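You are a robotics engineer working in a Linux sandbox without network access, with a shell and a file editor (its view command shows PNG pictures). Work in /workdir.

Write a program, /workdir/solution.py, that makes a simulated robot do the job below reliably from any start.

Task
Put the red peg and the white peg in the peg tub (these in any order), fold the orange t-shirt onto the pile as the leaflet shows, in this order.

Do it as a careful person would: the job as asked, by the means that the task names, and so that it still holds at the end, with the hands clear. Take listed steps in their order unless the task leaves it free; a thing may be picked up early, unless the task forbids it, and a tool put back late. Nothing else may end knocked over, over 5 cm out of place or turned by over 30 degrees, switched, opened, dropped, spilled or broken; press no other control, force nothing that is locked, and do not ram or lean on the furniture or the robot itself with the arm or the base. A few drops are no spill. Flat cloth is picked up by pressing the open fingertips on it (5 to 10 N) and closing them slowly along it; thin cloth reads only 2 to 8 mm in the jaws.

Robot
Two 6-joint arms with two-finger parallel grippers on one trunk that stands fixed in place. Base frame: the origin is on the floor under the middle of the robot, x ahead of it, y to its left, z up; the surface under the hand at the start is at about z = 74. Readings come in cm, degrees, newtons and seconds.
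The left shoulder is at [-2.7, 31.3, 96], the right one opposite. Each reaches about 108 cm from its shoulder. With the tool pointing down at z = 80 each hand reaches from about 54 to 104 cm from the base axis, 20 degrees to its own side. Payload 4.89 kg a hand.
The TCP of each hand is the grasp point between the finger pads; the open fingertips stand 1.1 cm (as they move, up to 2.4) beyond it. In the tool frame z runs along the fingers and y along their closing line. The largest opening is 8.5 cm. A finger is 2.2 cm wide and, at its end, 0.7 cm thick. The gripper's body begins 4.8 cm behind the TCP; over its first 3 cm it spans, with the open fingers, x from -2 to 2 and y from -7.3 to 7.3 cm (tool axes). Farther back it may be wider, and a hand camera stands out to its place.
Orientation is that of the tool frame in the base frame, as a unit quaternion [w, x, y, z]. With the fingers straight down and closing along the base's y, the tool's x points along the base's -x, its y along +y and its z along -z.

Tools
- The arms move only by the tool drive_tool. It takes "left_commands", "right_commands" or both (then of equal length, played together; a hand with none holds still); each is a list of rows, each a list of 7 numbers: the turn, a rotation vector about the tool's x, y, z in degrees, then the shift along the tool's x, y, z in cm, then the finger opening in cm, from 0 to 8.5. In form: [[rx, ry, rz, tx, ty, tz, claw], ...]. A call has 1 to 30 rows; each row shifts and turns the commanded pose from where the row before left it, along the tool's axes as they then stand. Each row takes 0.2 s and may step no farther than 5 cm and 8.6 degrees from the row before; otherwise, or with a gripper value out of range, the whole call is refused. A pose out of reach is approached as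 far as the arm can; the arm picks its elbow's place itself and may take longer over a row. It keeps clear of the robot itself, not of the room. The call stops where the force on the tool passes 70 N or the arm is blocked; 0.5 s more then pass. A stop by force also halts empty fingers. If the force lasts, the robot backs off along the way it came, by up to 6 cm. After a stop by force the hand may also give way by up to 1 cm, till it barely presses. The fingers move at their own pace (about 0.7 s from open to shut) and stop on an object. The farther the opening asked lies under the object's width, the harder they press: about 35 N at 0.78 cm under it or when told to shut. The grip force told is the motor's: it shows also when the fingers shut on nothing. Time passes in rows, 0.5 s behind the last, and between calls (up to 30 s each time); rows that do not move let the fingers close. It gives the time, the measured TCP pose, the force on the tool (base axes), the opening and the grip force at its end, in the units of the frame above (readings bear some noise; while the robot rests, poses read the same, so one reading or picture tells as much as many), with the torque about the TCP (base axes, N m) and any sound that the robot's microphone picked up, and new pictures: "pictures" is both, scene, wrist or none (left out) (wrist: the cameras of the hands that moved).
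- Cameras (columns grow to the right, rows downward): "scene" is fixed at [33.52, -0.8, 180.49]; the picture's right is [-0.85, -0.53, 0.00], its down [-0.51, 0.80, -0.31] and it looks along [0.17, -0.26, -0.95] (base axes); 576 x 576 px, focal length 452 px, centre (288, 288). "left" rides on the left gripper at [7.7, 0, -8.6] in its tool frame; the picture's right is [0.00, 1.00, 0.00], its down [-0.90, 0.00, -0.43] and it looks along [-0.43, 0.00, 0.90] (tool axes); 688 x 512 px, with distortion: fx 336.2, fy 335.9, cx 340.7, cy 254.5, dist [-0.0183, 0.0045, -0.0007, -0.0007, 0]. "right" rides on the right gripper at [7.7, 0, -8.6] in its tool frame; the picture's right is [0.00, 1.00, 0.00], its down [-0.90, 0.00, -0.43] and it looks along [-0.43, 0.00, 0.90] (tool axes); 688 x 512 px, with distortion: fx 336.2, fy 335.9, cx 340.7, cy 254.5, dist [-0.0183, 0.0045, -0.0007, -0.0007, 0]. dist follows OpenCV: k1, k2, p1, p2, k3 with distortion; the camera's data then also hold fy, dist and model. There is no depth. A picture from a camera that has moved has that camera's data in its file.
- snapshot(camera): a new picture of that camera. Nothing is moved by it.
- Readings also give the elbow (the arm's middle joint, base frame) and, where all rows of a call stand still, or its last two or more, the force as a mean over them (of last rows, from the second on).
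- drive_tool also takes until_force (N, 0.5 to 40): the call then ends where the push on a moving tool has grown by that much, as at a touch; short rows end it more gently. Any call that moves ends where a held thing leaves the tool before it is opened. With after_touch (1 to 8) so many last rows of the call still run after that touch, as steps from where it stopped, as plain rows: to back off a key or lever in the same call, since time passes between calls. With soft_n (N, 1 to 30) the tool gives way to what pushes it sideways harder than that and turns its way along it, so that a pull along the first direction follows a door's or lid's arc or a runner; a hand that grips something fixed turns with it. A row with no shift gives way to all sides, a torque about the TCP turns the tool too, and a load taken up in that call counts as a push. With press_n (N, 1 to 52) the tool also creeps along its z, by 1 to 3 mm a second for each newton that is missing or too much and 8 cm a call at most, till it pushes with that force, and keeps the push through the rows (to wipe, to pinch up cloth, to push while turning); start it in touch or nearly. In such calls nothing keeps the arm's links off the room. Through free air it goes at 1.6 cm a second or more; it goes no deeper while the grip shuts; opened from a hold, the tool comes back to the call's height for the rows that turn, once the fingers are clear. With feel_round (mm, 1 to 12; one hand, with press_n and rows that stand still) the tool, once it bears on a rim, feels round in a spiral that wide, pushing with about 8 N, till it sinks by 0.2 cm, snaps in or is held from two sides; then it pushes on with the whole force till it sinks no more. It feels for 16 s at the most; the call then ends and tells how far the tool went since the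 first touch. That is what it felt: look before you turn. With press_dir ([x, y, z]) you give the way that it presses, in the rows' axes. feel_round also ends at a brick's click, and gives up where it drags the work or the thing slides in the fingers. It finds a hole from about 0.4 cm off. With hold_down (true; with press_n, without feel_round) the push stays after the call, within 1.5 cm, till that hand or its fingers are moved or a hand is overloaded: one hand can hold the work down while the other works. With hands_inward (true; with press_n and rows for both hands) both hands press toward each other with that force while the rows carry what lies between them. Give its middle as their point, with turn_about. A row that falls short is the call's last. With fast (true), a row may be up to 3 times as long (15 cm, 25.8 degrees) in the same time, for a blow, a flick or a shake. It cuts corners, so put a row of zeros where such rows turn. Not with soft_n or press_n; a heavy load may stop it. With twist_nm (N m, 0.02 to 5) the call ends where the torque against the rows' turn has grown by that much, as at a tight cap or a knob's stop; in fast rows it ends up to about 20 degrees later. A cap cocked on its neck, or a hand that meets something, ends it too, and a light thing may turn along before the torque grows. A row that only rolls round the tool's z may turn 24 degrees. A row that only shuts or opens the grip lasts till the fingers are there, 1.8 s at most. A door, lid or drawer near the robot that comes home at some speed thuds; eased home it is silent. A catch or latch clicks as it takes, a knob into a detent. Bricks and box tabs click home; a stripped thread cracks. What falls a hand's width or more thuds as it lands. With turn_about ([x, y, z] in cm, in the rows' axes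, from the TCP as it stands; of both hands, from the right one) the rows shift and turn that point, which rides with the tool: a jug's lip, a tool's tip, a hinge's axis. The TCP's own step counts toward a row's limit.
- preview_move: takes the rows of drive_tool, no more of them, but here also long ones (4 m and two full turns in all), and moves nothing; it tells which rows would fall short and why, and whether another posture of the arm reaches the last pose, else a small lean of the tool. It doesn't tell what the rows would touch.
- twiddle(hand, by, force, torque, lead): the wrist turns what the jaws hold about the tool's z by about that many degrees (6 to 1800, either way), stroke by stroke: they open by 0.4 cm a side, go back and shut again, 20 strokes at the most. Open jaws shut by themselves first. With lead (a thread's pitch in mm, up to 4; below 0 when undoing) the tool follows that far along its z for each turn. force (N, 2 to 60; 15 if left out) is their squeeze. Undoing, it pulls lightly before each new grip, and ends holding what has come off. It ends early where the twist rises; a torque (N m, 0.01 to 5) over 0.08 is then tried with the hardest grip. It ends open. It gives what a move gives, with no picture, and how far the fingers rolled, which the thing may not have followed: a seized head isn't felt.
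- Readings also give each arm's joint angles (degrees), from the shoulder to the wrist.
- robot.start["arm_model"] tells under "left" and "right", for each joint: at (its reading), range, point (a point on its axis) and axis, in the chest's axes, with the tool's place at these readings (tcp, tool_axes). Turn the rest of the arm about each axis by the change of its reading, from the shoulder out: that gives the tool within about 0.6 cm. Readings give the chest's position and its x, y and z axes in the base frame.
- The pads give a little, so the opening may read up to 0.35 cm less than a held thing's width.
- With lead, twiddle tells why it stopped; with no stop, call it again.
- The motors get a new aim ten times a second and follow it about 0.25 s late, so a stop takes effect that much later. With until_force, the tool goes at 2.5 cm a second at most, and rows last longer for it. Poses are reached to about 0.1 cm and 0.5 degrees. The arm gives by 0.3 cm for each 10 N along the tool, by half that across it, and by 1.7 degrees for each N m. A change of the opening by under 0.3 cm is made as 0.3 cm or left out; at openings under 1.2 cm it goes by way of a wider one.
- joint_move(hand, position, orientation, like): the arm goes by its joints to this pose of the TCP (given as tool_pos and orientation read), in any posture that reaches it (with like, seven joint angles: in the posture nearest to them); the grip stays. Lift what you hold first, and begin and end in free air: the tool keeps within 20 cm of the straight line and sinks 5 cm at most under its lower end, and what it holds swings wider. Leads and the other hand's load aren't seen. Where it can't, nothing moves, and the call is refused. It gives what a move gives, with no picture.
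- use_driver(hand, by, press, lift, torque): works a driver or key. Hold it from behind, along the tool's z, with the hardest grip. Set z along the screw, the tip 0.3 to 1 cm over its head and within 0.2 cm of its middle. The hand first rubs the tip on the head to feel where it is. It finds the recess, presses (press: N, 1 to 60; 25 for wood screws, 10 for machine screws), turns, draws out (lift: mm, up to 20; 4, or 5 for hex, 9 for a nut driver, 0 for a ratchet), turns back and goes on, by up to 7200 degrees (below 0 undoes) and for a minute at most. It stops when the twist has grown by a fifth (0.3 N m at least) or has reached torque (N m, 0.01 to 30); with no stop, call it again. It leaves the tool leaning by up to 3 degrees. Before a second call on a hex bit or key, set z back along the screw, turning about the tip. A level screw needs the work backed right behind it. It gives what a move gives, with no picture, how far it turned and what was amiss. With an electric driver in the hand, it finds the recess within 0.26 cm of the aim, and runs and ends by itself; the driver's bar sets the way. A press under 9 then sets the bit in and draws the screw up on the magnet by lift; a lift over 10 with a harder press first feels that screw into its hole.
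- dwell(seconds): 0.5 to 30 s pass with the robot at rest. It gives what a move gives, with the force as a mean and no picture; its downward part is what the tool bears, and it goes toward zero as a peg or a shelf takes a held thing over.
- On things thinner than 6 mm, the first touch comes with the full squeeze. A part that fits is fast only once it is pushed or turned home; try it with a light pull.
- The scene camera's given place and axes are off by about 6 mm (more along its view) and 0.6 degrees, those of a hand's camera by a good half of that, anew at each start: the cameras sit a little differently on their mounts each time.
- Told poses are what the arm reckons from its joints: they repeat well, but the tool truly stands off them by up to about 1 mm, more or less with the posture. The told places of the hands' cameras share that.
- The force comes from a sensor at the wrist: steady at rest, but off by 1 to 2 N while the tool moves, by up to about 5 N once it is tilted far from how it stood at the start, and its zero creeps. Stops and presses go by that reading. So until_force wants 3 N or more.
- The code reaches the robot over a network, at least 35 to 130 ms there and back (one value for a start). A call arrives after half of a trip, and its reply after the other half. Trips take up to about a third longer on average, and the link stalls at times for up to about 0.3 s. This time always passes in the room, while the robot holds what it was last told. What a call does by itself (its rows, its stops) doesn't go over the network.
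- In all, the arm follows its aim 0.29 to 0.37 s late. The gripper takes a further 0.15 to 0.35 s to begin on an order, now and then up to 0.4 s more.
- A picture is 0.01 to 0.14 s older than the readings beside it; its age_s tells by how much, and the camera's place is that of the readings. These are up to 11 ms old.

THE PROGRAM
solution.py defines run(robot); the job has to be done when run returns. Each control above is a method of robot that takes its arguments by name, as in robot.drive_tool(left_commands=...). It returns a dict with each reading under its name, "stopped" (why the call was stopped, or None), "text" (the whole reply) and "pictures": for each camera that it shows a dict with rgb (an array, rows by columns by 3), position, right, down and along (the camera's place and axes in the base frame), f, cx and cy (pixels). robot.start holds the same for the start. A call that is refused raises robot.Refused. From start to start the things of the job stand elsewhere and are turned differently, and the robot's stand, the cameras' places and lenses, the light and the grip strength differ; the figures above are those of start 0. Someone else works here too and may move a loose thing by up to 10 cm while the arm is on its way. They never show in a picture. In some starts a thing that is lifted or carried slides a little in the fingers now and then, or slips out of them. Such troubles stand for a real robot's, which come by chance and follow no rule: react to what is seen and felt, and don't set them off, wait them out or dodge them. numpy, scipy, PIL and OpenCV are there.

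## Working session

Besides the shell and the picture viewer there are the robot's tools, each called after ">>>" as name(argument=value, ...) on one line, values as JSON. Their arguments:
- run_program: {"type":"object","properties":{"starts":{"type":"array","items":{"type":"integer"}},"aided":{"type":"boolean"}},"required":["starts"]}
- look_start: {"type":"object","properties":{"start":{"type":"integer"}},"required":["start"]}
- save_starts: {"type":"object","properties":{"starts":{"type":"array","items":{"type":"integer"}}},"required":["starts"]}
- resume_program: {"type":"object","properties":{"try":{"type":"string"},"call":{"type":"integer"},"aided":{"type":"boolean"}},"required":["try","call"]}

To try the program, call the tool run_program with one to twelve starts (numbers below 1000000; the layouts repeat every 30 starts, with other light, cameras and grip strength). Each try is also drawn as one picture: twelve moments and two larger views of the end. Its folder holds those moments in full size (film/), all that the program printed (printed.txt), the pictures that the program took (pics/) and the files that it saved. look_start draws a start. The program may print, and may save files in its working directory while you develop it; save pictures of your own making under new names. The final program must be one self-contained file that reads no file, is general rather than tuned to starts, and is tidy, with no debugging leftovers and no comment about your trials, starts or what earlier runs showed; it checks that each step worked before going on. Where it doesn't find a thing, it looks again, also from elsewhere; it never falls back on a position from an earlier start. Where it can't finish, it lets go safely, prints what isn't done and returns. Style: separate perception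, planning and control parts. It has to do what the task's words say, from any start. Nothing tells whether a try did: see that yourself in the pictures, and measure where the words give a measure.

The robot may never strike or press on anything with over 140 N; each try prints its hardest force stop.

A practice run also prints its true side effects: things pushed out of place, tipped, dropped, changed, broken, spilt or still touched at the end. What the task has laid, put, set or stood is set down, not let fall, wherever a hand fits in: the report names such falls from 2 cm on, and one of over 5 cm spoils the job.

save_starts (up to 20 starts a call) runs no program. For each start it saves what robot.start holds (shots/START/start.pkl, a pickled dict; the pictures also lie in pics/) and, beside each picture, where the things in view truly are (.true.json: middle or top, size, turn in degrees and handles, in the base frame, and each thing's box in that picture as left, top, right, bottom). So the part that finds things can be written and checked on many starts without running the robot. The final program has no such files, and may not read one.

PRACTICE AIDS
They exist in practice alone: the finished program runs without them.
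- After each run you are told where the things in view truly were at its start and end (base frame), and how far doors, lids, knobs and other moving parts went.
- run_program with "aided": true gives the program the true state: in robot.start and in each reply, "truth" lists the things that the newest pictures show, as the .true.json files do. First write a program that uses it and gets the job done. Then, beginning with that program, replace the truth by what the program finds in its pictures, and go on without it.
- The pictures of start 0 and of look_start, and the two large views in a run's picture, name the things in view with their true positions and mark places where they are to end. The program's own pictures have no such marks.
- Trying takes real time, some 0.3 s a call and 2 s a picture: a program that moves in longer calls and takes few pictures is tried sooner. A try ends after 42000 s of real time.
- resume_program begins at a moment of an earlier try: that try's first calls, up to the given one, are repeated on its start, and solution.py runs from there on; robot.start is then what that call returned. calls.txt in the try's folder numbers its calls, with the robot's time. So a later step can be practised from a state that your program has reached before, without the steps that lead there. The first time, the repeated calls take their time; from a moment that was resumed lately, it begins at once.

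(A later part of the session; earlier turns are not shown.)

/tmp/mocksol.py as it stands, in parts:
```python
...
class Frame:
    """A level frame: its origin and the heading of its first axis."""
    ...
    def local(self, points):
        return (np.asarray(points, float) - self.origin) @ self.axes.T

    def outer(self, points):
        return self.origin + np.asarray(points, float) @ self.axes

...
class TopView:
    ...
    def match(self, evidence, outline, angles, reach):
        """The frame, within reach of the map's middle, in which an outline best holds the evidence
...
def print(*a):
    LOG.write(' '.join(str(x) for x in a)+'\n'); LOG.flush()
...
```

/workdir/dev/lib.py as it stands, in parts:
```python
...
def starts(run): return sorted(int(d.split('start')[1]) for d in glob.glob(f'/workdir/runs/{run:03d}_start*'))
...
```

View /tmp/s.png

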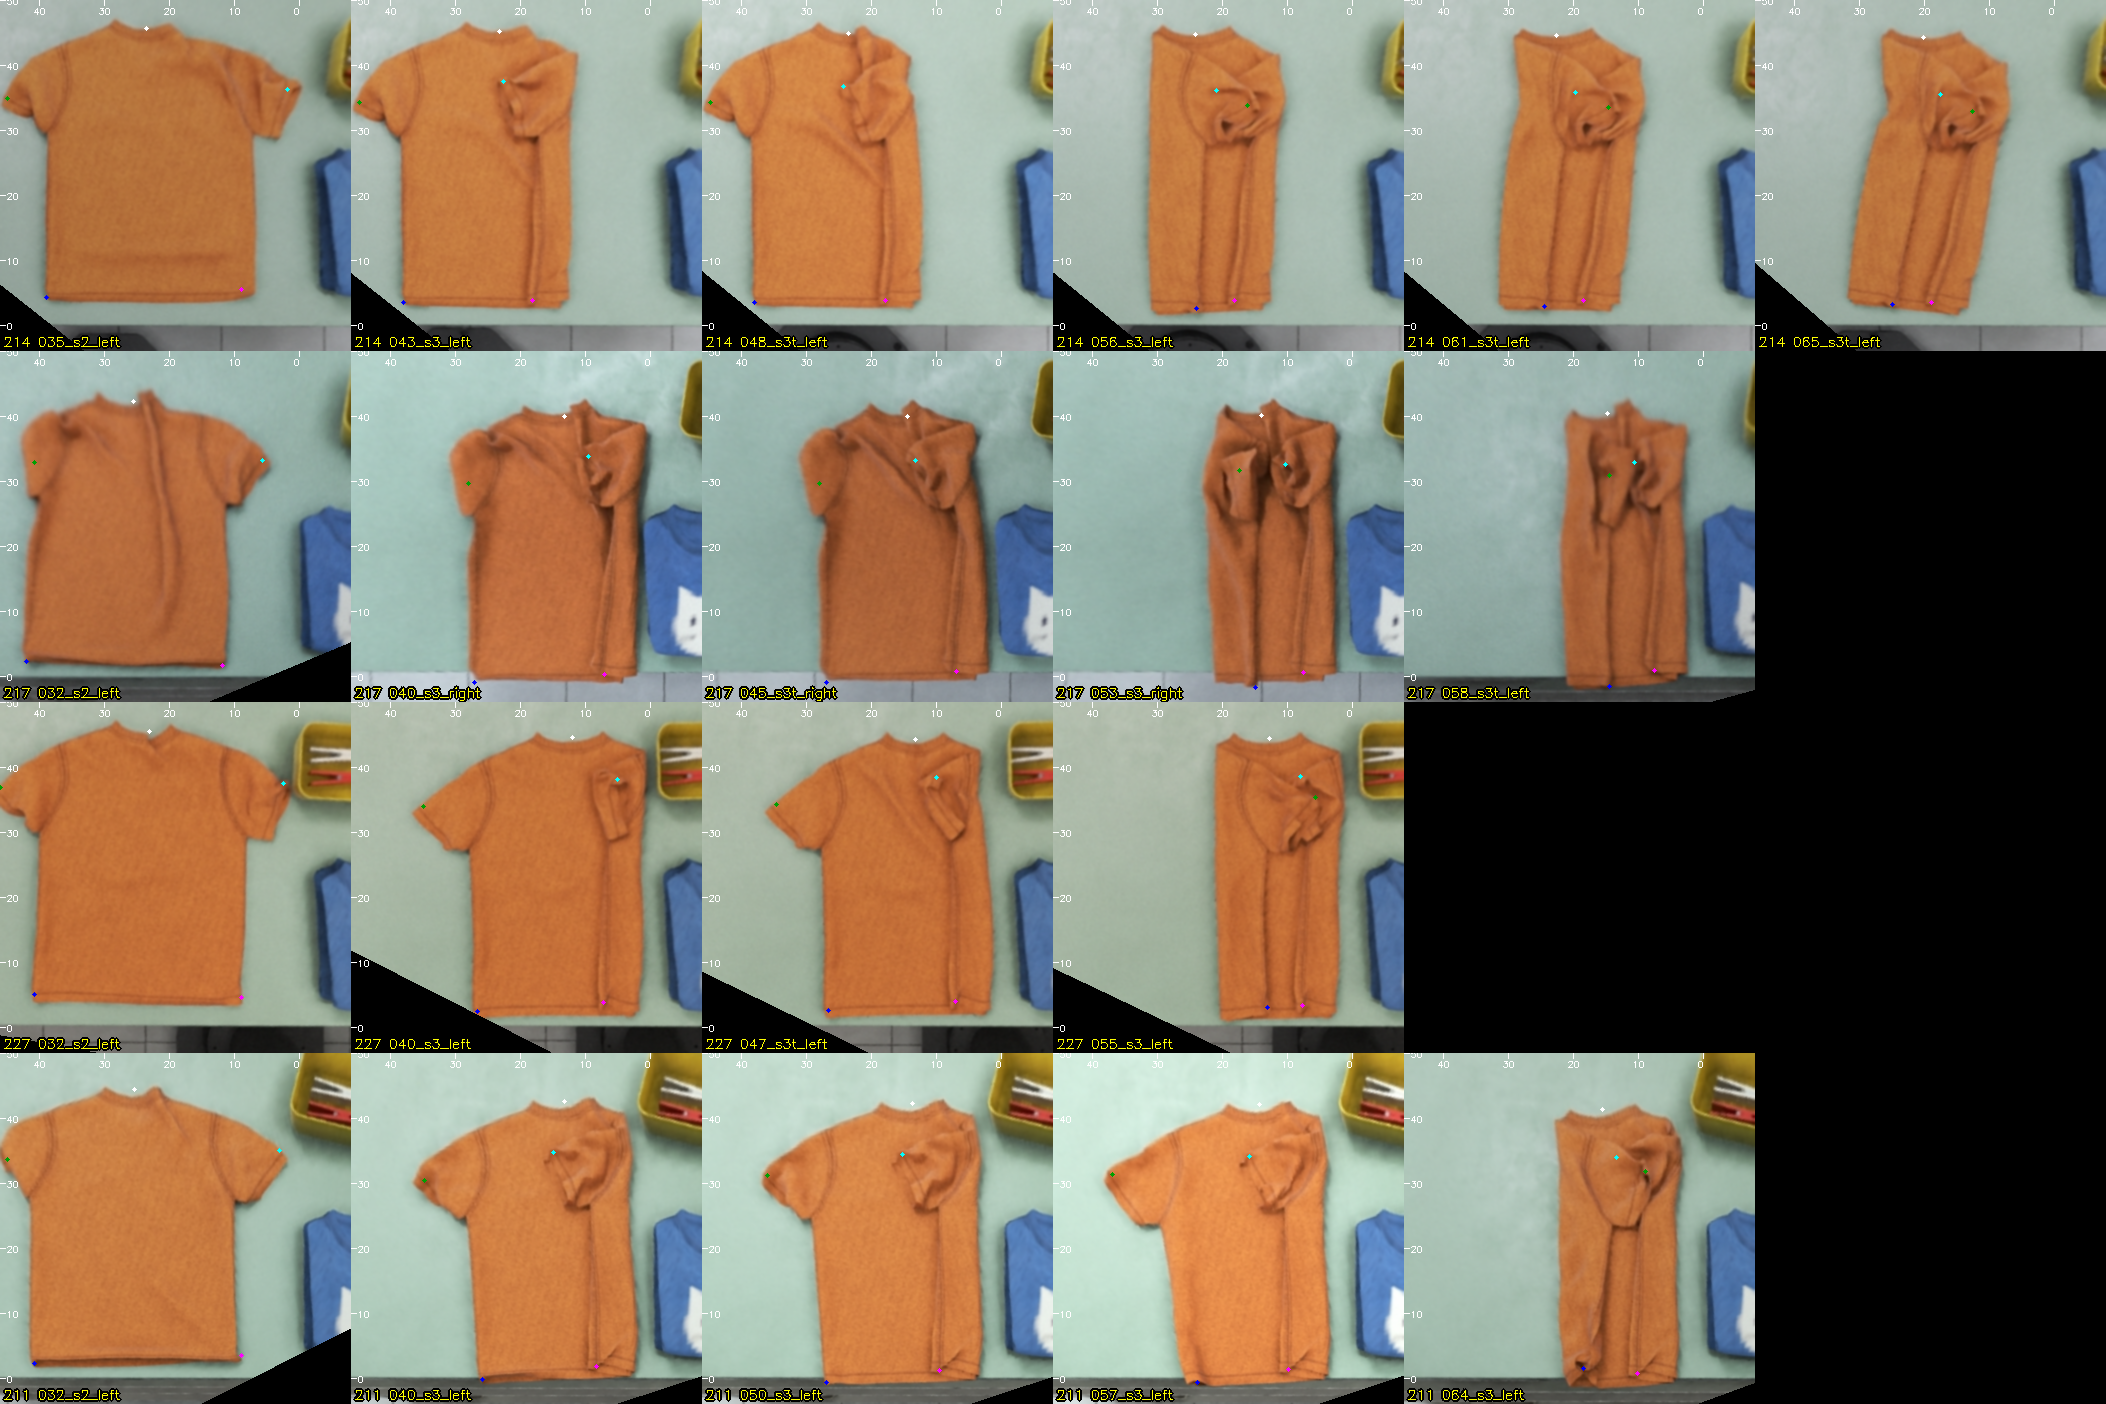

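```bash
cd /workdir; cat > /tmp/a.py <<'E'
from lib import *
import re
np.set_printoptions(precision=1,suppress=True,linewidth=200)
rows={'R':[],'RP':[],'L':[]}
for run in (13,14,15):
  for s in starts(run):
    L=open(f'/workdir/runs/{run:03d}_start{s}/log.txt').read().splitlines(); ev=[]; neck=None
    for i,l in enumerate(L):
        if l.startswith('   truth s3') : neck=eval(l[l.index('{'):])['neck']
        if l.startswith('MEAS s3'):
            m=re.match(r'MEAS (\w+) (\[.*\]) (\S+) len (\S+)',l); F=Frame(np.array(eval(m[2])),float(m[3])); nan=np.nan
            ev.append(('M',F,np.array(eval(L[i+1].split('left')[1])),np.array(eval(L[i+2].split('right')[1])),F.local(neck[:2])))
        if l.startswith('   plan s3 ') and 'cost' in l:
            if ev[-1][0]=='P': ev.pop()
            ev.append(('P',eval(l[l.index('{'):l.index('}')+1]),eval(l[l.index('to [')+3:l.rindex(']')+1])))
        if l.startswith('   plan s3t'): ev.append(('T',))
    for a,p,b in zip(ev,ev[1:],ev[2:]):
        if p[0]=='P' and a[0]=='M' and b[0]=='M':
            H=[a[1].local(h[:2]) for h in p[1].values()]; right=H[0][1]<0; pull=np.linalg.norm(np.array(p[2][:2])-a[1].outer([21.3,0]))
            k='L' if not right else 'RP' if pull>3 else 'R'; sl=max(H,key=lambda q:q[0]); prof=(-b[3] if right else b[2])[:10]
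            if len(H)==2 and len(prof)==10: rows[k].append((s,sl,prof,b[4][1],a[4][1],b[1].angle-a[1].angle,np.nanmedian(-a[3][:6]) if not right else np.nanmedian(a[2][:6])))
for k,R in rows.items():
    print(k)
    for s,sl,prof,n,n0,da,g in R: print(' ',s,'hold',sl,prof,f'neck {n0:.1f}->{n:.1f} turn {da:.1f} guide {g:.1f}')
    print('  median',np.median([r[2] for r in R],0),'sd',np.std([r[2] for r in R],0))
E
dev/py /tmp/a.py
```

```text
Traceback (most recent call last):
  File "/tmp/a.py", line 15, in <module>
    ev.append(('P',eval(l[l.index('{'):l.index('}')+1]),eval(l[l.index('to [')+3:l.rindex(']')+1])))
                                                               ~~~~~~~^^^^^^^^
ValueError: substring not found
```

```bash
cd /workdir; ls; wc -l src/* dev/*.py; cat src/10_geometry.py
```

```text
__pycache__
dev
old
pics
runs
shots
solution.py
src
start0
   181 src/10_geometry.py
   338 src/20_perception.py
   263 src/30_routes.py
   286 src/35_moves.py
   140 src/40_control.py
   393 src/50_job.py
    35 dev/arm.py
   115 dev/base.py
    18 dev/carry.py
    37 dev/chain.py
    35 dev/chain2.py
    26 dev/col.py
    15 dev/e1.py
    39 dev/e2.py
    65 dev/e3.py
    18 dev/e4.py
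   196 dev/e5.py
    13 dev/e6.py
     6 dev/ed.py
   127 dev/instr.py
    36 dev/layouts.py
    53 dev/lib.py
    25 dev/mock0.py
    48 dev/mock1.py
    80 dev/mock2.py
    14 dev/ortho.py
    19 dev/sheet.py
    17 dev/t_layout.py
     1 dev/var.py
  2639 total
import re
from collections import namedtuple
from dataclasses import dataclass, replace
from itertools import product

import cv2
import numpy as np
from scipy.ndimage import convolve1d
from scipy.spatial.distance import cdist
from scipy.spatial.transform import Rotation

# Lengths are in cm and angles in degrees. Work is planned in the table's frame:
# a runs inward from its near edge, b to the left, h up from its top.

HANDS = ('left', 'right')
SIDE = {'left': 1, 'right': -1}
TABLE_Z = 74.0
UP = np.array([0., 0., 1.])


class Trouble(Exception):
    """A step could not be planned or did not work."""


# ---------------------------------------------------------------- geometry

def unit(v):
    v = np.asarray(v, float)
    return v / np.linalg.norm(v, axis=-1, keepdims=True)


def heading(v):
    return float(np.degrees(np.arctan2(v[1], v[0])))


def towards(angle):
    return np.array([np.cos(np.radians(angle)), np.sin(np.radians(angle))])


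def wrap(angle, period=360):
    return (angle + period / 2) % period - period / 2


@dataclass
class Frame:
    """A level frame: its origin and the heading of its first axis."""
    origin: np.ndarray
    angle: float

    @property
    def axes(self):
        return np.array([towards(self.angle), towards(self.angle + 90)])

    def local(self, points):
        return (np.asarray(points, float) - self.origin) @ self.axes.T

    def outer(self, points):
        return self.origin + np.asarray(points, float) @ self.axes

    def moved(self, shift):
        return Frame(self.origin + shift, self.angle)

    def direction(self, v):
        """A direction of the robot's base frame in this frame."""
        return np.append(self.axes @ np.asarray(v[:2], float), v[2])

    def place(self, p):
        """A point of the robot's base frame in this frame, with its height over the table."""
        return np.append(self.local(p[:2]), p[2] - TABLE_Z)


@dataclass
class Box:
    """Something that stands on the table: its middle and heading, half its length and width, its height."""
    frame: Frame
    half: np.ndarray
    height: float

    @property
    def corners(self):
        return self.frame.outer(np.array([[1, 1], [1, -1], [-1, -1], [-1, 1]]) * self.half)

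    def distance(self, points):
        return np.linalg.norm(np.maximum(0, np.abs(self.frame.local(points)) - self.half), axis=-1)


# ---------------------------------------------------------------- arm model
# A spot is [a, b, h, yaw, lean_a, lean_b]: where the fingertips are, the heading of the
# tool's -x (its camera is behind) and the way and angle by which the fingers lean.

FINGER_TIP = 2.4
FINGER_HALF_WIDTH = 1.1
HAND_CAMERA = np.array([7.7, 0., -8.6])
UPPER_ARM, FOREARM, WRIST_SIDE, WRIST_LINK, TOOL_LENGTH = 42.5, 39.2, 13.4, 10.0, 24.2
LONGEST, SHORTEST, MOST_ROLL, MOST_RISE = 80.8, 20.0, 163.0, 120.0
EASY_SPAN, FAST_SPAN = 78.0, 73.0
TRUNK_FRONT, TRUNK_TOP = 18.0, 11.0
# Spheres that cover the gripper: centre in tool axes, and radius.
TOOL_SPHERES = np.array([[0, 0, -26, 4.6], [0, 0, -20, 4.3], [0, 0, -15, 4.3], [0, 0, -10.5, 4.2],
                         [7.3, 0, -10, 2.9], [0, 4.4, -6, 2.2], [0, -4.4, -6, 2.2], [0, 0, -6, 2.2],
                         [0, 0, -2, 2.0], [0, 0, 1, 2.0]])
UPPER_SPHERES, FINGER_SPHERES = 13, 2


def tool_poses(spots):
    """TCP positions and orientations of spots."""
    spots = np.atleast_2d(spots)
    yaw = np.radians(spots[:, 3])
    c, s, o = np.cos(yaw), np.sin(yaw), np.zeros(len(spots))
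    down = np.array([[-c, -s, o], [-s, c, o], [o, o, o - 1]]).transpose(2, 0, 1)
    lean = Rotation.from_rotvec(np.stack([spots[:, 5], -spots[:, 4], o], 1), degrees=True)
    turn = lean.as_matrix() @ down
    clear = FINGER_HALF_WIDTH * np.abs(turn[:, 2, :1])
    return spots[:, :3] - FINGER_TIP * turn[:, :, 2] + clear * UP, turn


def spot_of(position, turn, yaw_near):
    """The spot of a TCP pose, with the yaw that is nearest to yaw_near."""
    along = turn[:, 2]
    level = np.hypot(*along[:2])
    lean = along[:2] / max(level, 1e-9) * np.degrees(np.arctan2(level, -along[2]))
    upright = Rotation.from_rotvec([-lean[1], lean[0], 0], degrees=True).as_matrix() @ turn
    yaw = yaw_near + wrap(heading(-upright[:, 0]) - yaw_near)
    tip = position + FINGER_TIP * along - FINGER_HALF_WIDTH * abs(turn[2, 0]) * UP
    return np.array([*tip, yaw, *lean])


class Arm:
    """Reach and bulk of one arm, in the given frame."""

    def __init__(self, hand, frame):
        self.side = SIDE[hand]
        self.frame = frame
        self.base = frame.place([6.0, 42.0 * self.side, 96.0])
        self.ahead = -frame.angle

    def bearing(self, point):
        return self.ahead + wrap(heading(np.asarray(point[:2]) - self.base[:2]) - self.ahead)

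    def distance(self, point):
        return float(np.linalg.norm(np.asarray(point[:2]) - self.base[:2]))

    def rest(self, outward):
        bearing = self.ahead + outward * self.side
        return np.array([*(self.base[:2] + 52 * towards(bearing)), 38, bearing, 0, 0])

    def posture(self, spots, easy=EASY_SPAN):
        """For each spot: how hard it is on the arm (inf if out of reach), and spheres over the arm."""
        spots = np.atleast_2d(spots)
        tcp, turn = tool_poses(spots)
        wrist3 = tcp - TOOL_LENGTH * turn[:, :, 2]
        out = wrist3 - self.base
        radius = np.hypot(out[:, 0], out[:, 1])
        swing = np.arctan2(out[:, 1], out[:, 0]) + self.side * np.arcsin(np.minimum(1, WRIST_SIDE / radius))
        forward = np.stack([np.cos(swing), np.sin(swing), 0 * swing], 1)
        left = np.cross(UP, forward)
        wrist2 = wrist3 - WRIST_LINK * unit(np.cross(turn[:, :, 2], left))
        wrist1 = wrist2 + self.side * WRIST_SIDE * left
        span = np.linalg.norm(wrist1 - self.base, axis=1)
        rise = np.arctan2(wrist1[:, 2] - self.base[2], ((wrist1 - self.base) * forward).sum(1)) + np.arccos(
            np.clip((UPPER_ARM ** 2 + span ** 2 - FOREARM ** 2) / (2 * UPPER_ARM * span), -1, 1))
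        elbow = self.base + UPPER_ARM * (forward * np.cos(rise)[:, None] + UP * np.sin(rise)[:, None])
        link = (wrist3 - wrist2) / WRIST_LINK
        roll = np.degrees(np.arctan2((turn[:, :, 0] * np.cross(turn[:, :, 2], link)).sum(1),
                                     -(turn[:, :, 0] * link).sum(1)))
        wound = spots[:, 3] - self.ahead - wrap(np.degrees(swing) - self.ahead)
        fine = ((span < LONGEST) & (span > SHORTEST) & (radius > 22) & (rise < np.radians(MOST_RISE))
                & (np.abs(roll) < MOST_ROLL) & (np.abs(wound) < 215) & ((np.abs(wound) < 120) | (wound * roll > 0)))
        strain = (np.maximum(0, span - easy) / 1.5) ** 2 + (np.maximum(0, 28 - np.minimum(span, radius)) / 5) ** 2

        inner = -self.side * 13.8 * left
        links = [(self.base + inner, self.base + 0 * inner, 2, 10.5), (self.base + inner, elbow + inner, 4, 7.5),
                 (elbow, wrist1, 7, 4.4), (wrist1, wrist2, 3, 4.6), (wrist2, (wrist2 + wrist3) / 2, 2, 4.6)]
        centres = [p + (q - p) * t for p, q, count, _ in links for t in np.linspace(0, 1, count)]
        centres += [tcp + turn @ sphere[:3] for sphere in TOOL_SPHERES]
        centres = np.stack(centres, 1)
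        radii = np.array([size for _, _, count, size in links for _ in range(count)] + list(TOOL_SPHERES[:, 3]))
        off_trunk = np.hypot(np.maximum(0, self.frame.outer(centres[:, :, :2])[:, :, 0] - TRUNK_FRONT),
                             np.maximum(0, centres[:, :, 2] - TRUNK_TOP))
        fine &= (off_trunk > radii)[:, UPPER_SPHERES:].all(1)
        return np.where(fine, strain, np.inf), centres, radii
```

```bash
cd /workdir; cat src/20_perception.py
```

```text
# ---------------------------------------------------------------- perception: maps and masks

PIXEL = 0.2
FINGER_ROW = 298
# Ranges of hue, and the least saturation and brightness.
Colour = namedtuple('Colour', 'low high saturation brightness')
ORANGE, YELLOW = Colour(10, 43, 0.40, 0.12), Colour(39, 70, 0.42, 0.2)
BLUE, RED = Colour(204, 232, 0.30, 0.08), Colour(-22, 9, 0.42, 0.15)


def disc(radius):
    size = 2 * int(round(radius / PIXEL)) + 1
    return cv2.getStructuringElement(cv2.MORPH_ELLIPSE, (size, size))


def morph(mask, how, radius):
    return cv2.morphologyEx(mask.astype(np.uint8), how, disc(radius)) > 0


def filled(mask):
    outlines = cv2.findContours(mask.astype(np.uint8), cv2.RETR_EXTERNAL, cv2.CHAIN_APPROX_NONE)[0]
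    return cv2.drawContours(np.zeros(mask.shape, np.uint8), outlines, -1, 1, -1) > 0


def area(mask):
    return np.count_nonzero(mask) * PIXEL ** 2


def hull(points):
    return cv2.convexHull(np.float32(points))[:, 0].astype(float)


class TopView:
    """A picture redrawn as a map of the level plane at some height over the table."""

    def __init__(self, picture, centre, half, height):
        steps = np.arange(half, -half, -PIXEL)
        self.grid = np.stack(np.meshgrid(centre[0] + steps, centre[1] + steps, indexing='ij'), -1)
        rays = np.dstack([self.grid, np.full(self.grid.shape[:2], height)]) - picture['position']
        depth = np.maximum(rays @ picture['along'], 1e-3)
        x, y = rays @ picture['right'] / depth, rays @ picture['down'] / depth
        k1, k2, p1, p2, k3 = picture.get('dist', (0,) * 5)
        r2 = np.minimum(x * x + y * y, 4)
        gain = 1 + r2 * (k1 + r2 * (k2 + r2 * k3))
        column = picture['cx'] + picture['f'] * (x * gain + 2 * p1 * x * y + p2 * (r2 + 2 * x * x))
        row = picture['cy'] + picture.get('fy', picture['f']) * (y * gain + p1 * (r2 + 2 * y * y) + 2 * p2 * x * y)
        rows, columns = picture['rgb'].shape[:2]
        self.seen = ((r2 < 4) & (column >= 0) & (column <= columns - 1) & (row >= 0)
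                     & (row <= (FINGER_ROW if picture['on_hand'] else rows - 1)))
        rgb = cv2.remap(picture['rgb'], np.float32(column), np.float32(row), cv2.INTER_LINEAR,
                        borderMode=cv2.BORDER_REPLICATE)
        self.rgb = cv2.GaussianBlur(np.float32(rgb) / 255, (0, 0), 0.7)
        self.hue, self.saturation, self.brightness = cv2.split(cv2.cvtColor(self.rgb, cv2.COLOR_RGB2HSV))

    def shows(self, colour):
        return (self.seen & ((self.hue - colour.low) % 360 < colour.high - colour.low)
                & (self.saturation > colour.saturation) & (self.brightness > colour.brightness))

    def shirt_colour(self):
        """The shirt's orange in this picture: the brighter that is, the nearer it comes to the tub's yellow."""
        mask = self.patch(ORANGE, 120)
        hue = 0 if mask is None else np.median(self.hue[mask & self.shows(ORANGE)])
        return ORANGE._replace(high=max(36, hue + 8))

    def white_marks(self):
        """From 0 to 1: how much paler each point is than what lies round it."""
        pale = np.uint8(255 * self.rgb.min(-1))
        ground = cv2.medianBlur(pale, len(disc(3.2)))
        return np.clip((np.float32(pale) - ground) / (0.2 * np.percentile(pale[self.seen], 98) + 1), 0, 1)

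    def patch(self, colour, least):
        """The mask of a patch of a colour with its holes filled: a large one near the middle of the map.
        None if there is none of at least so many square cm."""
        mask = filled(morph(morph(self.shows(colour), cv2.MORPH_CLOSE, 0.4), cv2.MORPH_OPEN, 0.4))
        _, labels, stats, middles = cv2.connectedComponentsWithStats(mask.astype(np.uint8))
        areas = stats[1:, cv2.CC_STAT_AREA] * PIXEL ** 2
        off = np.linalg.norm(middles[1:] - len(mask) / 2, axis=1) / len(mask)
        merit = np.where(areas >= least, np.minimum(areas, 4 * least) / (1 + (4 * off) ** 2), 0)
        return labels == 1 + merit.argmax() if merit.any() else None

    def whole(self, mask):
        """Whether a thing lies all within what the picture shows."""
        unseen = ~self.seen
        unseen[[0, -1]] = unseen[:, [0, -1]] = True
        return not (morph(mask, cv2.MORPH_DILATE, 0.4) & unseen).any()

    def match(self, evidence, outline, angles, reach):
        """The frame, within reach of the map's middle, in which an outline best holds the evidence
        and has none round about it; and how well it does so, from 0 to 1."""
        size = int((np.linalg.norm(outline, axis=1).max() + 1.2) / PIXEL)
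        seen = np.float32(self.seen)
        evidence = np.float32(evidence) * seen
        allowed = np.linalg.norm(self.grid - self.grid.mean((0, 1)), axis=-1) < reach
        best = (None, -1.0)
        for angle in angles:
            corners = (size - Frame(0, angle).outer(outline) / PIXEL)[:, ::-1]
            inside = cv2.fillPoly(np.zeros((2 * size + 1,) * 2, np.uint8), [np.int32(corners * 16)], 1, shift=4)
            round_about = morph(inside, cv2.MORPH_DILATE, 1.0) & ~morph(inside, cv2.MORPH_DILATE, 0.2)
            means = []
            for zone in np.float32([inside, round_about]):
                total, shown = (cv2.filter2D(image, -1, zone / zone.sum(), borderType=cv2.BORDER_CONSTANT)[allowed]
                                for image in (evidence, seen))
                means.append(total / np.maximum(shown, max(0.1, 0.6 * shown.max())))
            score = means[0] - means[1]
            if score.max() > best[1]:
                best = (Frame(self.grid[allowed][score.argmax()], float(angle)), float(score.max()))
        return best


# ---------------------------------------------------------------- perception: the things

PILE_HEIGHT, TUB_HEIGHT, TUB_FLOOR, PEG_HEIGHT = 4.2, 5.0, 0.4, 1.6
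PEG_OUTLINE = np.array([(4.2, 0.3), (3.2, 0.65), (0, 0.75), (-4.2, 1.0), (-4.2, 0.65), (-0.8, 0.2), (-0.8, -0.2),
                        (-4.2, -0.65), (-4.2, -1.0), (0, -0.75), (3.2, -0.65), (4.2, -0.3)])


def find_layout(picture):
    """From the scene camera: the middles of the pile and of the heap, and a frame on the table's edge."""
    view = TopView(picture, (50, -10), 75, 3.0)
    masks = [view.patch(colour, 120) for colour in (BLUE, view.shirt_colour())]
    if any(mask is None for mask in masks):
        return None
    pile, heap = (view.grid[mask].mean(0) for mask in masks)
    frame = table_frame(picture, pile, round(heading(heap - pile)) - 90, 25, (9, 24))
    return frame and (pile, heap, frame)


def table_frame(picture, pile, angle, spread, distances):
    """A frame on the table's near edge, at one of some distances in front of the pile:
    the sharpest straight step from the grey floor or the dark front to the top."""
    view = TopView(picture, Frame(pile, angle).outer([0, 15]), 48, 0.0)
    red, green, blue = cv2.split(view.rgb)
    greenness = (green - (red + blue) / 2) / (red + green + blue + 0.05)
    bare = view.seen & (np.abs(Frame(pile, angle).local(view.grid) - [15, 20]) < [16, 12]).all(-1)
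    if not bare.any():
        return None
    likeness = np.clip(np.minimum(1 + (greenness - np.median(greenness[bare])) / 0.025,
                                  (green / np.median(green[bare]) - 0.5) / 0.25), 0, 1)
    likeness[~view.seen] = np.nan
    inward = np.arange(-distances[1] - 1, 1 - distances[0], PIXEL)
    band = np.stack(np.meshgrid(inward, np.arange(-18, 50, 0.5), indexing='ij'), -1)
    best = (0.35, None)
    for trial in angle + np.arange(-spread, spread + 0.1, 0.5):
        cells = np.float32(view.grid[0, 0] - Frame(pile, trial).outer(band)) / PIXEL
        strip = cv2.remap(likeness, cells[..., 1], cells[..., 0], cv2.INTER_NEAREST, borderValue=np.nan)
        steps = convolve1d(strip, np.repeat([1, -1], 5) / 5, axis=0, mode='constant', cval=np.nan)
        score = np.nansum(steps, 1) / np.maximum(np.isfinite(steps).sum(1), 50)
        if score.max() > best[0]:
            best = (score.max(), Frame(Frame(pile, trial).outer([inward[score.argmax()] + PIXEL / 2, 10]), trial))
    return best[1]


def upright_box(points, angle, height):
    """The box round some points whose sides follow their outline, headed within 45 degrees of angle."""
    outline = hull(points)
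    edges = np.roll(outline, -1, 0) - outline
    lengths, headings = np.linalg.norm(edges, axis=1), np.array([heading(edge) for edge in edges])
    angle += wrap(cv2.minAreaRect(np.float32(points))[2] - angle, 90)
    for _ in range(3):
        off = wrap(headings - angle, 90)
        angle += np.average(off, weights=lengths * (np.abs(off) < 8) + 1e-6)
    low, high = np.percentile(Frame(0, angle).local(points), [0.1, 99.9], axis=0)
    return Box(Frame(Frame(0, angle).outer((low + high) / 2), angle), (high - low) / 2 + PIXEL / 2, height)


def find_box(picture, near, colour, least, height):
    view = TopView(picture, near, 28, height)
    mask = view.patch(colour, least)
    return upright_box(view.grid[mask], 0.0, height) if mask is not None and view.whole(mask) else None


def find_pile(picture, near):
    """The pile's box, with its rounded edges, which lie in shade."""
    pile = find_box(picture, near, BLUE, 150, PILE_HEIGHT)
    return pile and replace(pile, half=pile.half + [0.8, 0.55])


def find_tub(picture, near):
    """The tub's box, headed along its length."""
    tub = find_box(picture, near, YELLOW, 80, TUB_HEIGHT)
    if tub and tub.half[1] > tub.half[0]:
        return Box(Frame(tub.frame.origin, tub.frame.angle + 90), tub.half[::-1], tub.height)
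    return tub


def tub_shift(picture, tub):
    """How far the tub stands from where it was, by a picture that shows a part of it."""
    view = TopView(picture, tub.frame.origin, 22, tub.height)
    mask = view.patch(YELLOW, 25)
    if mask is None:
        return None
    frame, score = view.match(mask, tub.frame.local(tub.corners), tub.frame.angle + np.arange(-45, 46, 5), 12)
    return frame.origin - tub.frame.origin if score > 0.6 else None


def find_peg(picture, colour, near, reach, floor, angles=range(0, 360, 8)):
    """The frame of a peg that lies on a level floor, within reach of a point."""
    view = TopView(picture, near, reach + 6, floor + 0.8 * PEG_HEIGHT)
    if not view.seen.any():
        return None
    evidence = view.shows(RED) if colour == 'red' else view.white_marks() * (view.saturation < 0.4)
    frame, _ = view.match(evidence, PEG_OUTLINE, angles, reach)
    frame, score = view.match(evidence, PEG_OUTLINE, frame.angle + np.arange(-6, 7, 2), reach)
    return frame if score > 0.45 else None


def peg_in_tub(picture, colour, tub):
    view = TopView(picture, tub.frame.origin, 12, TUB_FLOOR + PEG_HEIGHT)
    white = view.seen & (view.saturation < 0.38) & (view.brightness > 0.25)
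    inside = morph(filled(morph(view.shows(YELLOW), cv2.MORPH_CLOSE, 1.4)), cv2.MORPH_ERODE, 0.6)
    return area((view.shows(RED) if colour == 'red' else white) & inside) > 3.5


# ---------------------------------------------------------------- perception: the shirt

def find_shirt(picture, near, height):
    """The points that the shirt covers, if it is all in view."""
    view = TopView(picture, near, 38, height)
    mask = view.patch(view.shirt_colour(), 150)
    return view.grid[mask] if mask is not None and view.whole(mask) else None


def find_packet(picture, near, height):
    """The points that the folded shirt covers, and whether its print shows."""
    view = TopView(picture, near, 38, height)
    mask = view.patch(view.shirt_colour(), 150)
    if mask is None or not view.whole(mask):
        return None
    mask = cv2.fillConvexPoly(np.zeros(mask.shape, np.uint8), cv2.convexHull(cv2.findNonZero(np.uint8(mask))), 1) > 0
    pale = morph(mask, cv2.MORPH_ERODE, 1.6) & (view.saturation < 0.3)
    return view.grid[mask], area(morph(pale, cv2.MORPH_OPEN, 0.6)) > 15


def common(points, others):
    return points[np.isin(points @ [1, 1j], others @ [1, 1j])]


def extreme(points, direction):
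    """The middle of the few points that lie farthest in a direction."""
    along = points @ unit(direction)
    return points[along > along.max() - 0.25].mean(0)


def extents(points, axis, stations):
    """The least and the greatest other coordinate of the points at each station along an axis."""
    rows = [points[np.abs(points[:, axis] - station) < 0.3, 1 - axis] for station in stations]
    return np.array([(row.min(), row.max()) if len(row) else (np.nan, np.nan) for row in rows]).T


def straight_line(x, y):
    """The slope and offset of the line that most of the points follow."""
    x, y = x[np.isfinite(y)], y[np.isfinite(y)]
    if len(x) < 8:
        raise Trouble('the shirt has no straight side')
    line = np.polyfit(x, y, 1)
    for scale in (1.0, 0.5, 0.3, 0.3):
        line = np.polyfit(x, y, 1, w=1 / (1 + ((y - np.polyval(line, x)) / scale) ** 2))
    return line


def sleeve_ends(points):
    """The two ends of a heap's longest diameter, the left one first."""
    outline = hull(points)
    gaps = cdist(outline, outline)
    return sorted(outline[list(np.unravel_index(gaps.argmax(), gaps.shape))], key=lambda p: -p[1])


class Outline:
    """The shirt seen from above, in a frame that runs from the middle of its near end along its middle line.
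    Its sides are straight for so far from that end. With a guide, only one side is: the one that lies
    so far to the left of the middle line."""

    def __init__(self, points, angle, straight, guide=None):
        self.frame = Frame(points.mean(0), angle)
        for _ in range(4):
            local = self.frame.local(points)
            near = np.percentile(local[:, 0], 2) - 0.5
            stations = np.arange(near + 3, min(near + straight, local[:, 0].max() - 4), 0.5)
            right, left = extents(local, 0, stations)
            middle = (left + right) / 2 if guide is None else (left if guide > 0 else right) - guide
            slope, offset = straight_line(stations, middle)
            self.frame = Frame(self.frame.outer([near, offset + slope * near]),
                               self.frame.angle + np.degrees(np.arctan(slope)))
        self.width = float(np.nanmedian(left - right))
        near_end = extents(self.frame.local(points), 1, np.arange(-7, 7.1, 0.5))[0]
        self.frame.origin = self.frame.outer([np.nanmedian(near_end), 0])
        self.points = self.frame.local(points)
        self.length = float(self.points[:, 0].max())
        self.middle = Frame(self.frame.outer([self.length / 2, 0]), self.frame.angle)

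    def corner(self, side):
        """A corner of the near end: where its line meets that of the side."""
        edge = side * np.nanmedian(self.edge(side, np.arange(1.5, 4.6, 0.5)))
        return np.array([np.nanmedian(extents(self.points, 1, edge - side * np.arange(1, 3.1, 0.5))[0]), edge])

    def edge(self, side, stations):
        """How far a side lies from the middle line at some distances from the near end."""
        return side * extents(self.points, 0, stations)[int(side > 0)]

    def collar_tips(self, side):
        """Two points of the far end, so far to the left and to the right of the collar's middle."""
        across = self.points[:, 1]
        tips = [extreme(self.points[np.abs(across - station) < 2.2], (1, 0)) for station in (side, -side)]
        middle = np.clip((tips[0][1] + tips[1][1]) / 2, -1.2, 1.2)
        return np.array([[tips[0][0], middle + side], [tips[1][0], middle - side]])

    def lies_open(self, slack):
        """Whether the body is spread with both shoulders out and its sides straight, whatever the sleeves do."""
        shoulders = extents(self.points, 1, np.array([-0.3, -0.2, 0.2, 0.3]) * self.width)[1]
        sides = extents(self.points, 0, np.arange(2, 0.6 * self.width))
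        return bool(self.length > 1.3 * self.width - slack and shoulders.min() > 1.22 * self.width - 2 * slack
                    and np.abs(np.abs(sides) - self.width / 2).max() < 1.3 + slack)


def left_behind(picture, sweep, floor):
    """How many square cm of the shirt lie where a finger has swept. The frame is at the pinch and heads outward."""
    view = TopView(dict(picture, on_hand=False), sweep.origin, 9, floor + 0.1)
    swept = (np.abs(sweep.local(view.grid) - [4.8, 0]) < [2.4, 3.0]).all(-1)
    return area(morph(view.shows(ORANGE), cv2.MORPH_OPEN, 0.2) & swept)


def collar_shift(pictures, collar):
    """How far the collar end of the shirt lies from a frame on its tips, by pictures taken while the hem is held up.
    None if they don't show it."""
    views = [TopView(dict(picture, on_hand=False), collar.outer([-4, 0]), 20, 0.6) for picture in pictures]
    shown = [view.shows(view.shirt_colour()) for view in views]
    local = collar.local(views[0].grid)
    mask = morph(np.any(shown, 0), cv2.MORPH_OPEN, 0.4) & (np.abs(local + [3, 0]) < [9, 17]).all(-1)
    if area(mask) < 80:
        return None
    points = local[mask]
    right, left = extents(points, 0, points[:, 0].max() - np.arange(5, 8.1, 0.5))
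    middle = np.nanmedian(left + right) / 2
    tips = [points[side * (points[:, 1] - middle) > 2, 0].max(initial=-np.inf) for side in (1, -1)]
    shift = np.array([np.mean(tips), middle])
    return shift @ collar.axes if abs(tips[0] - tips[1]) < 3.5 and np.abs(shift).max() < 5 else None
```

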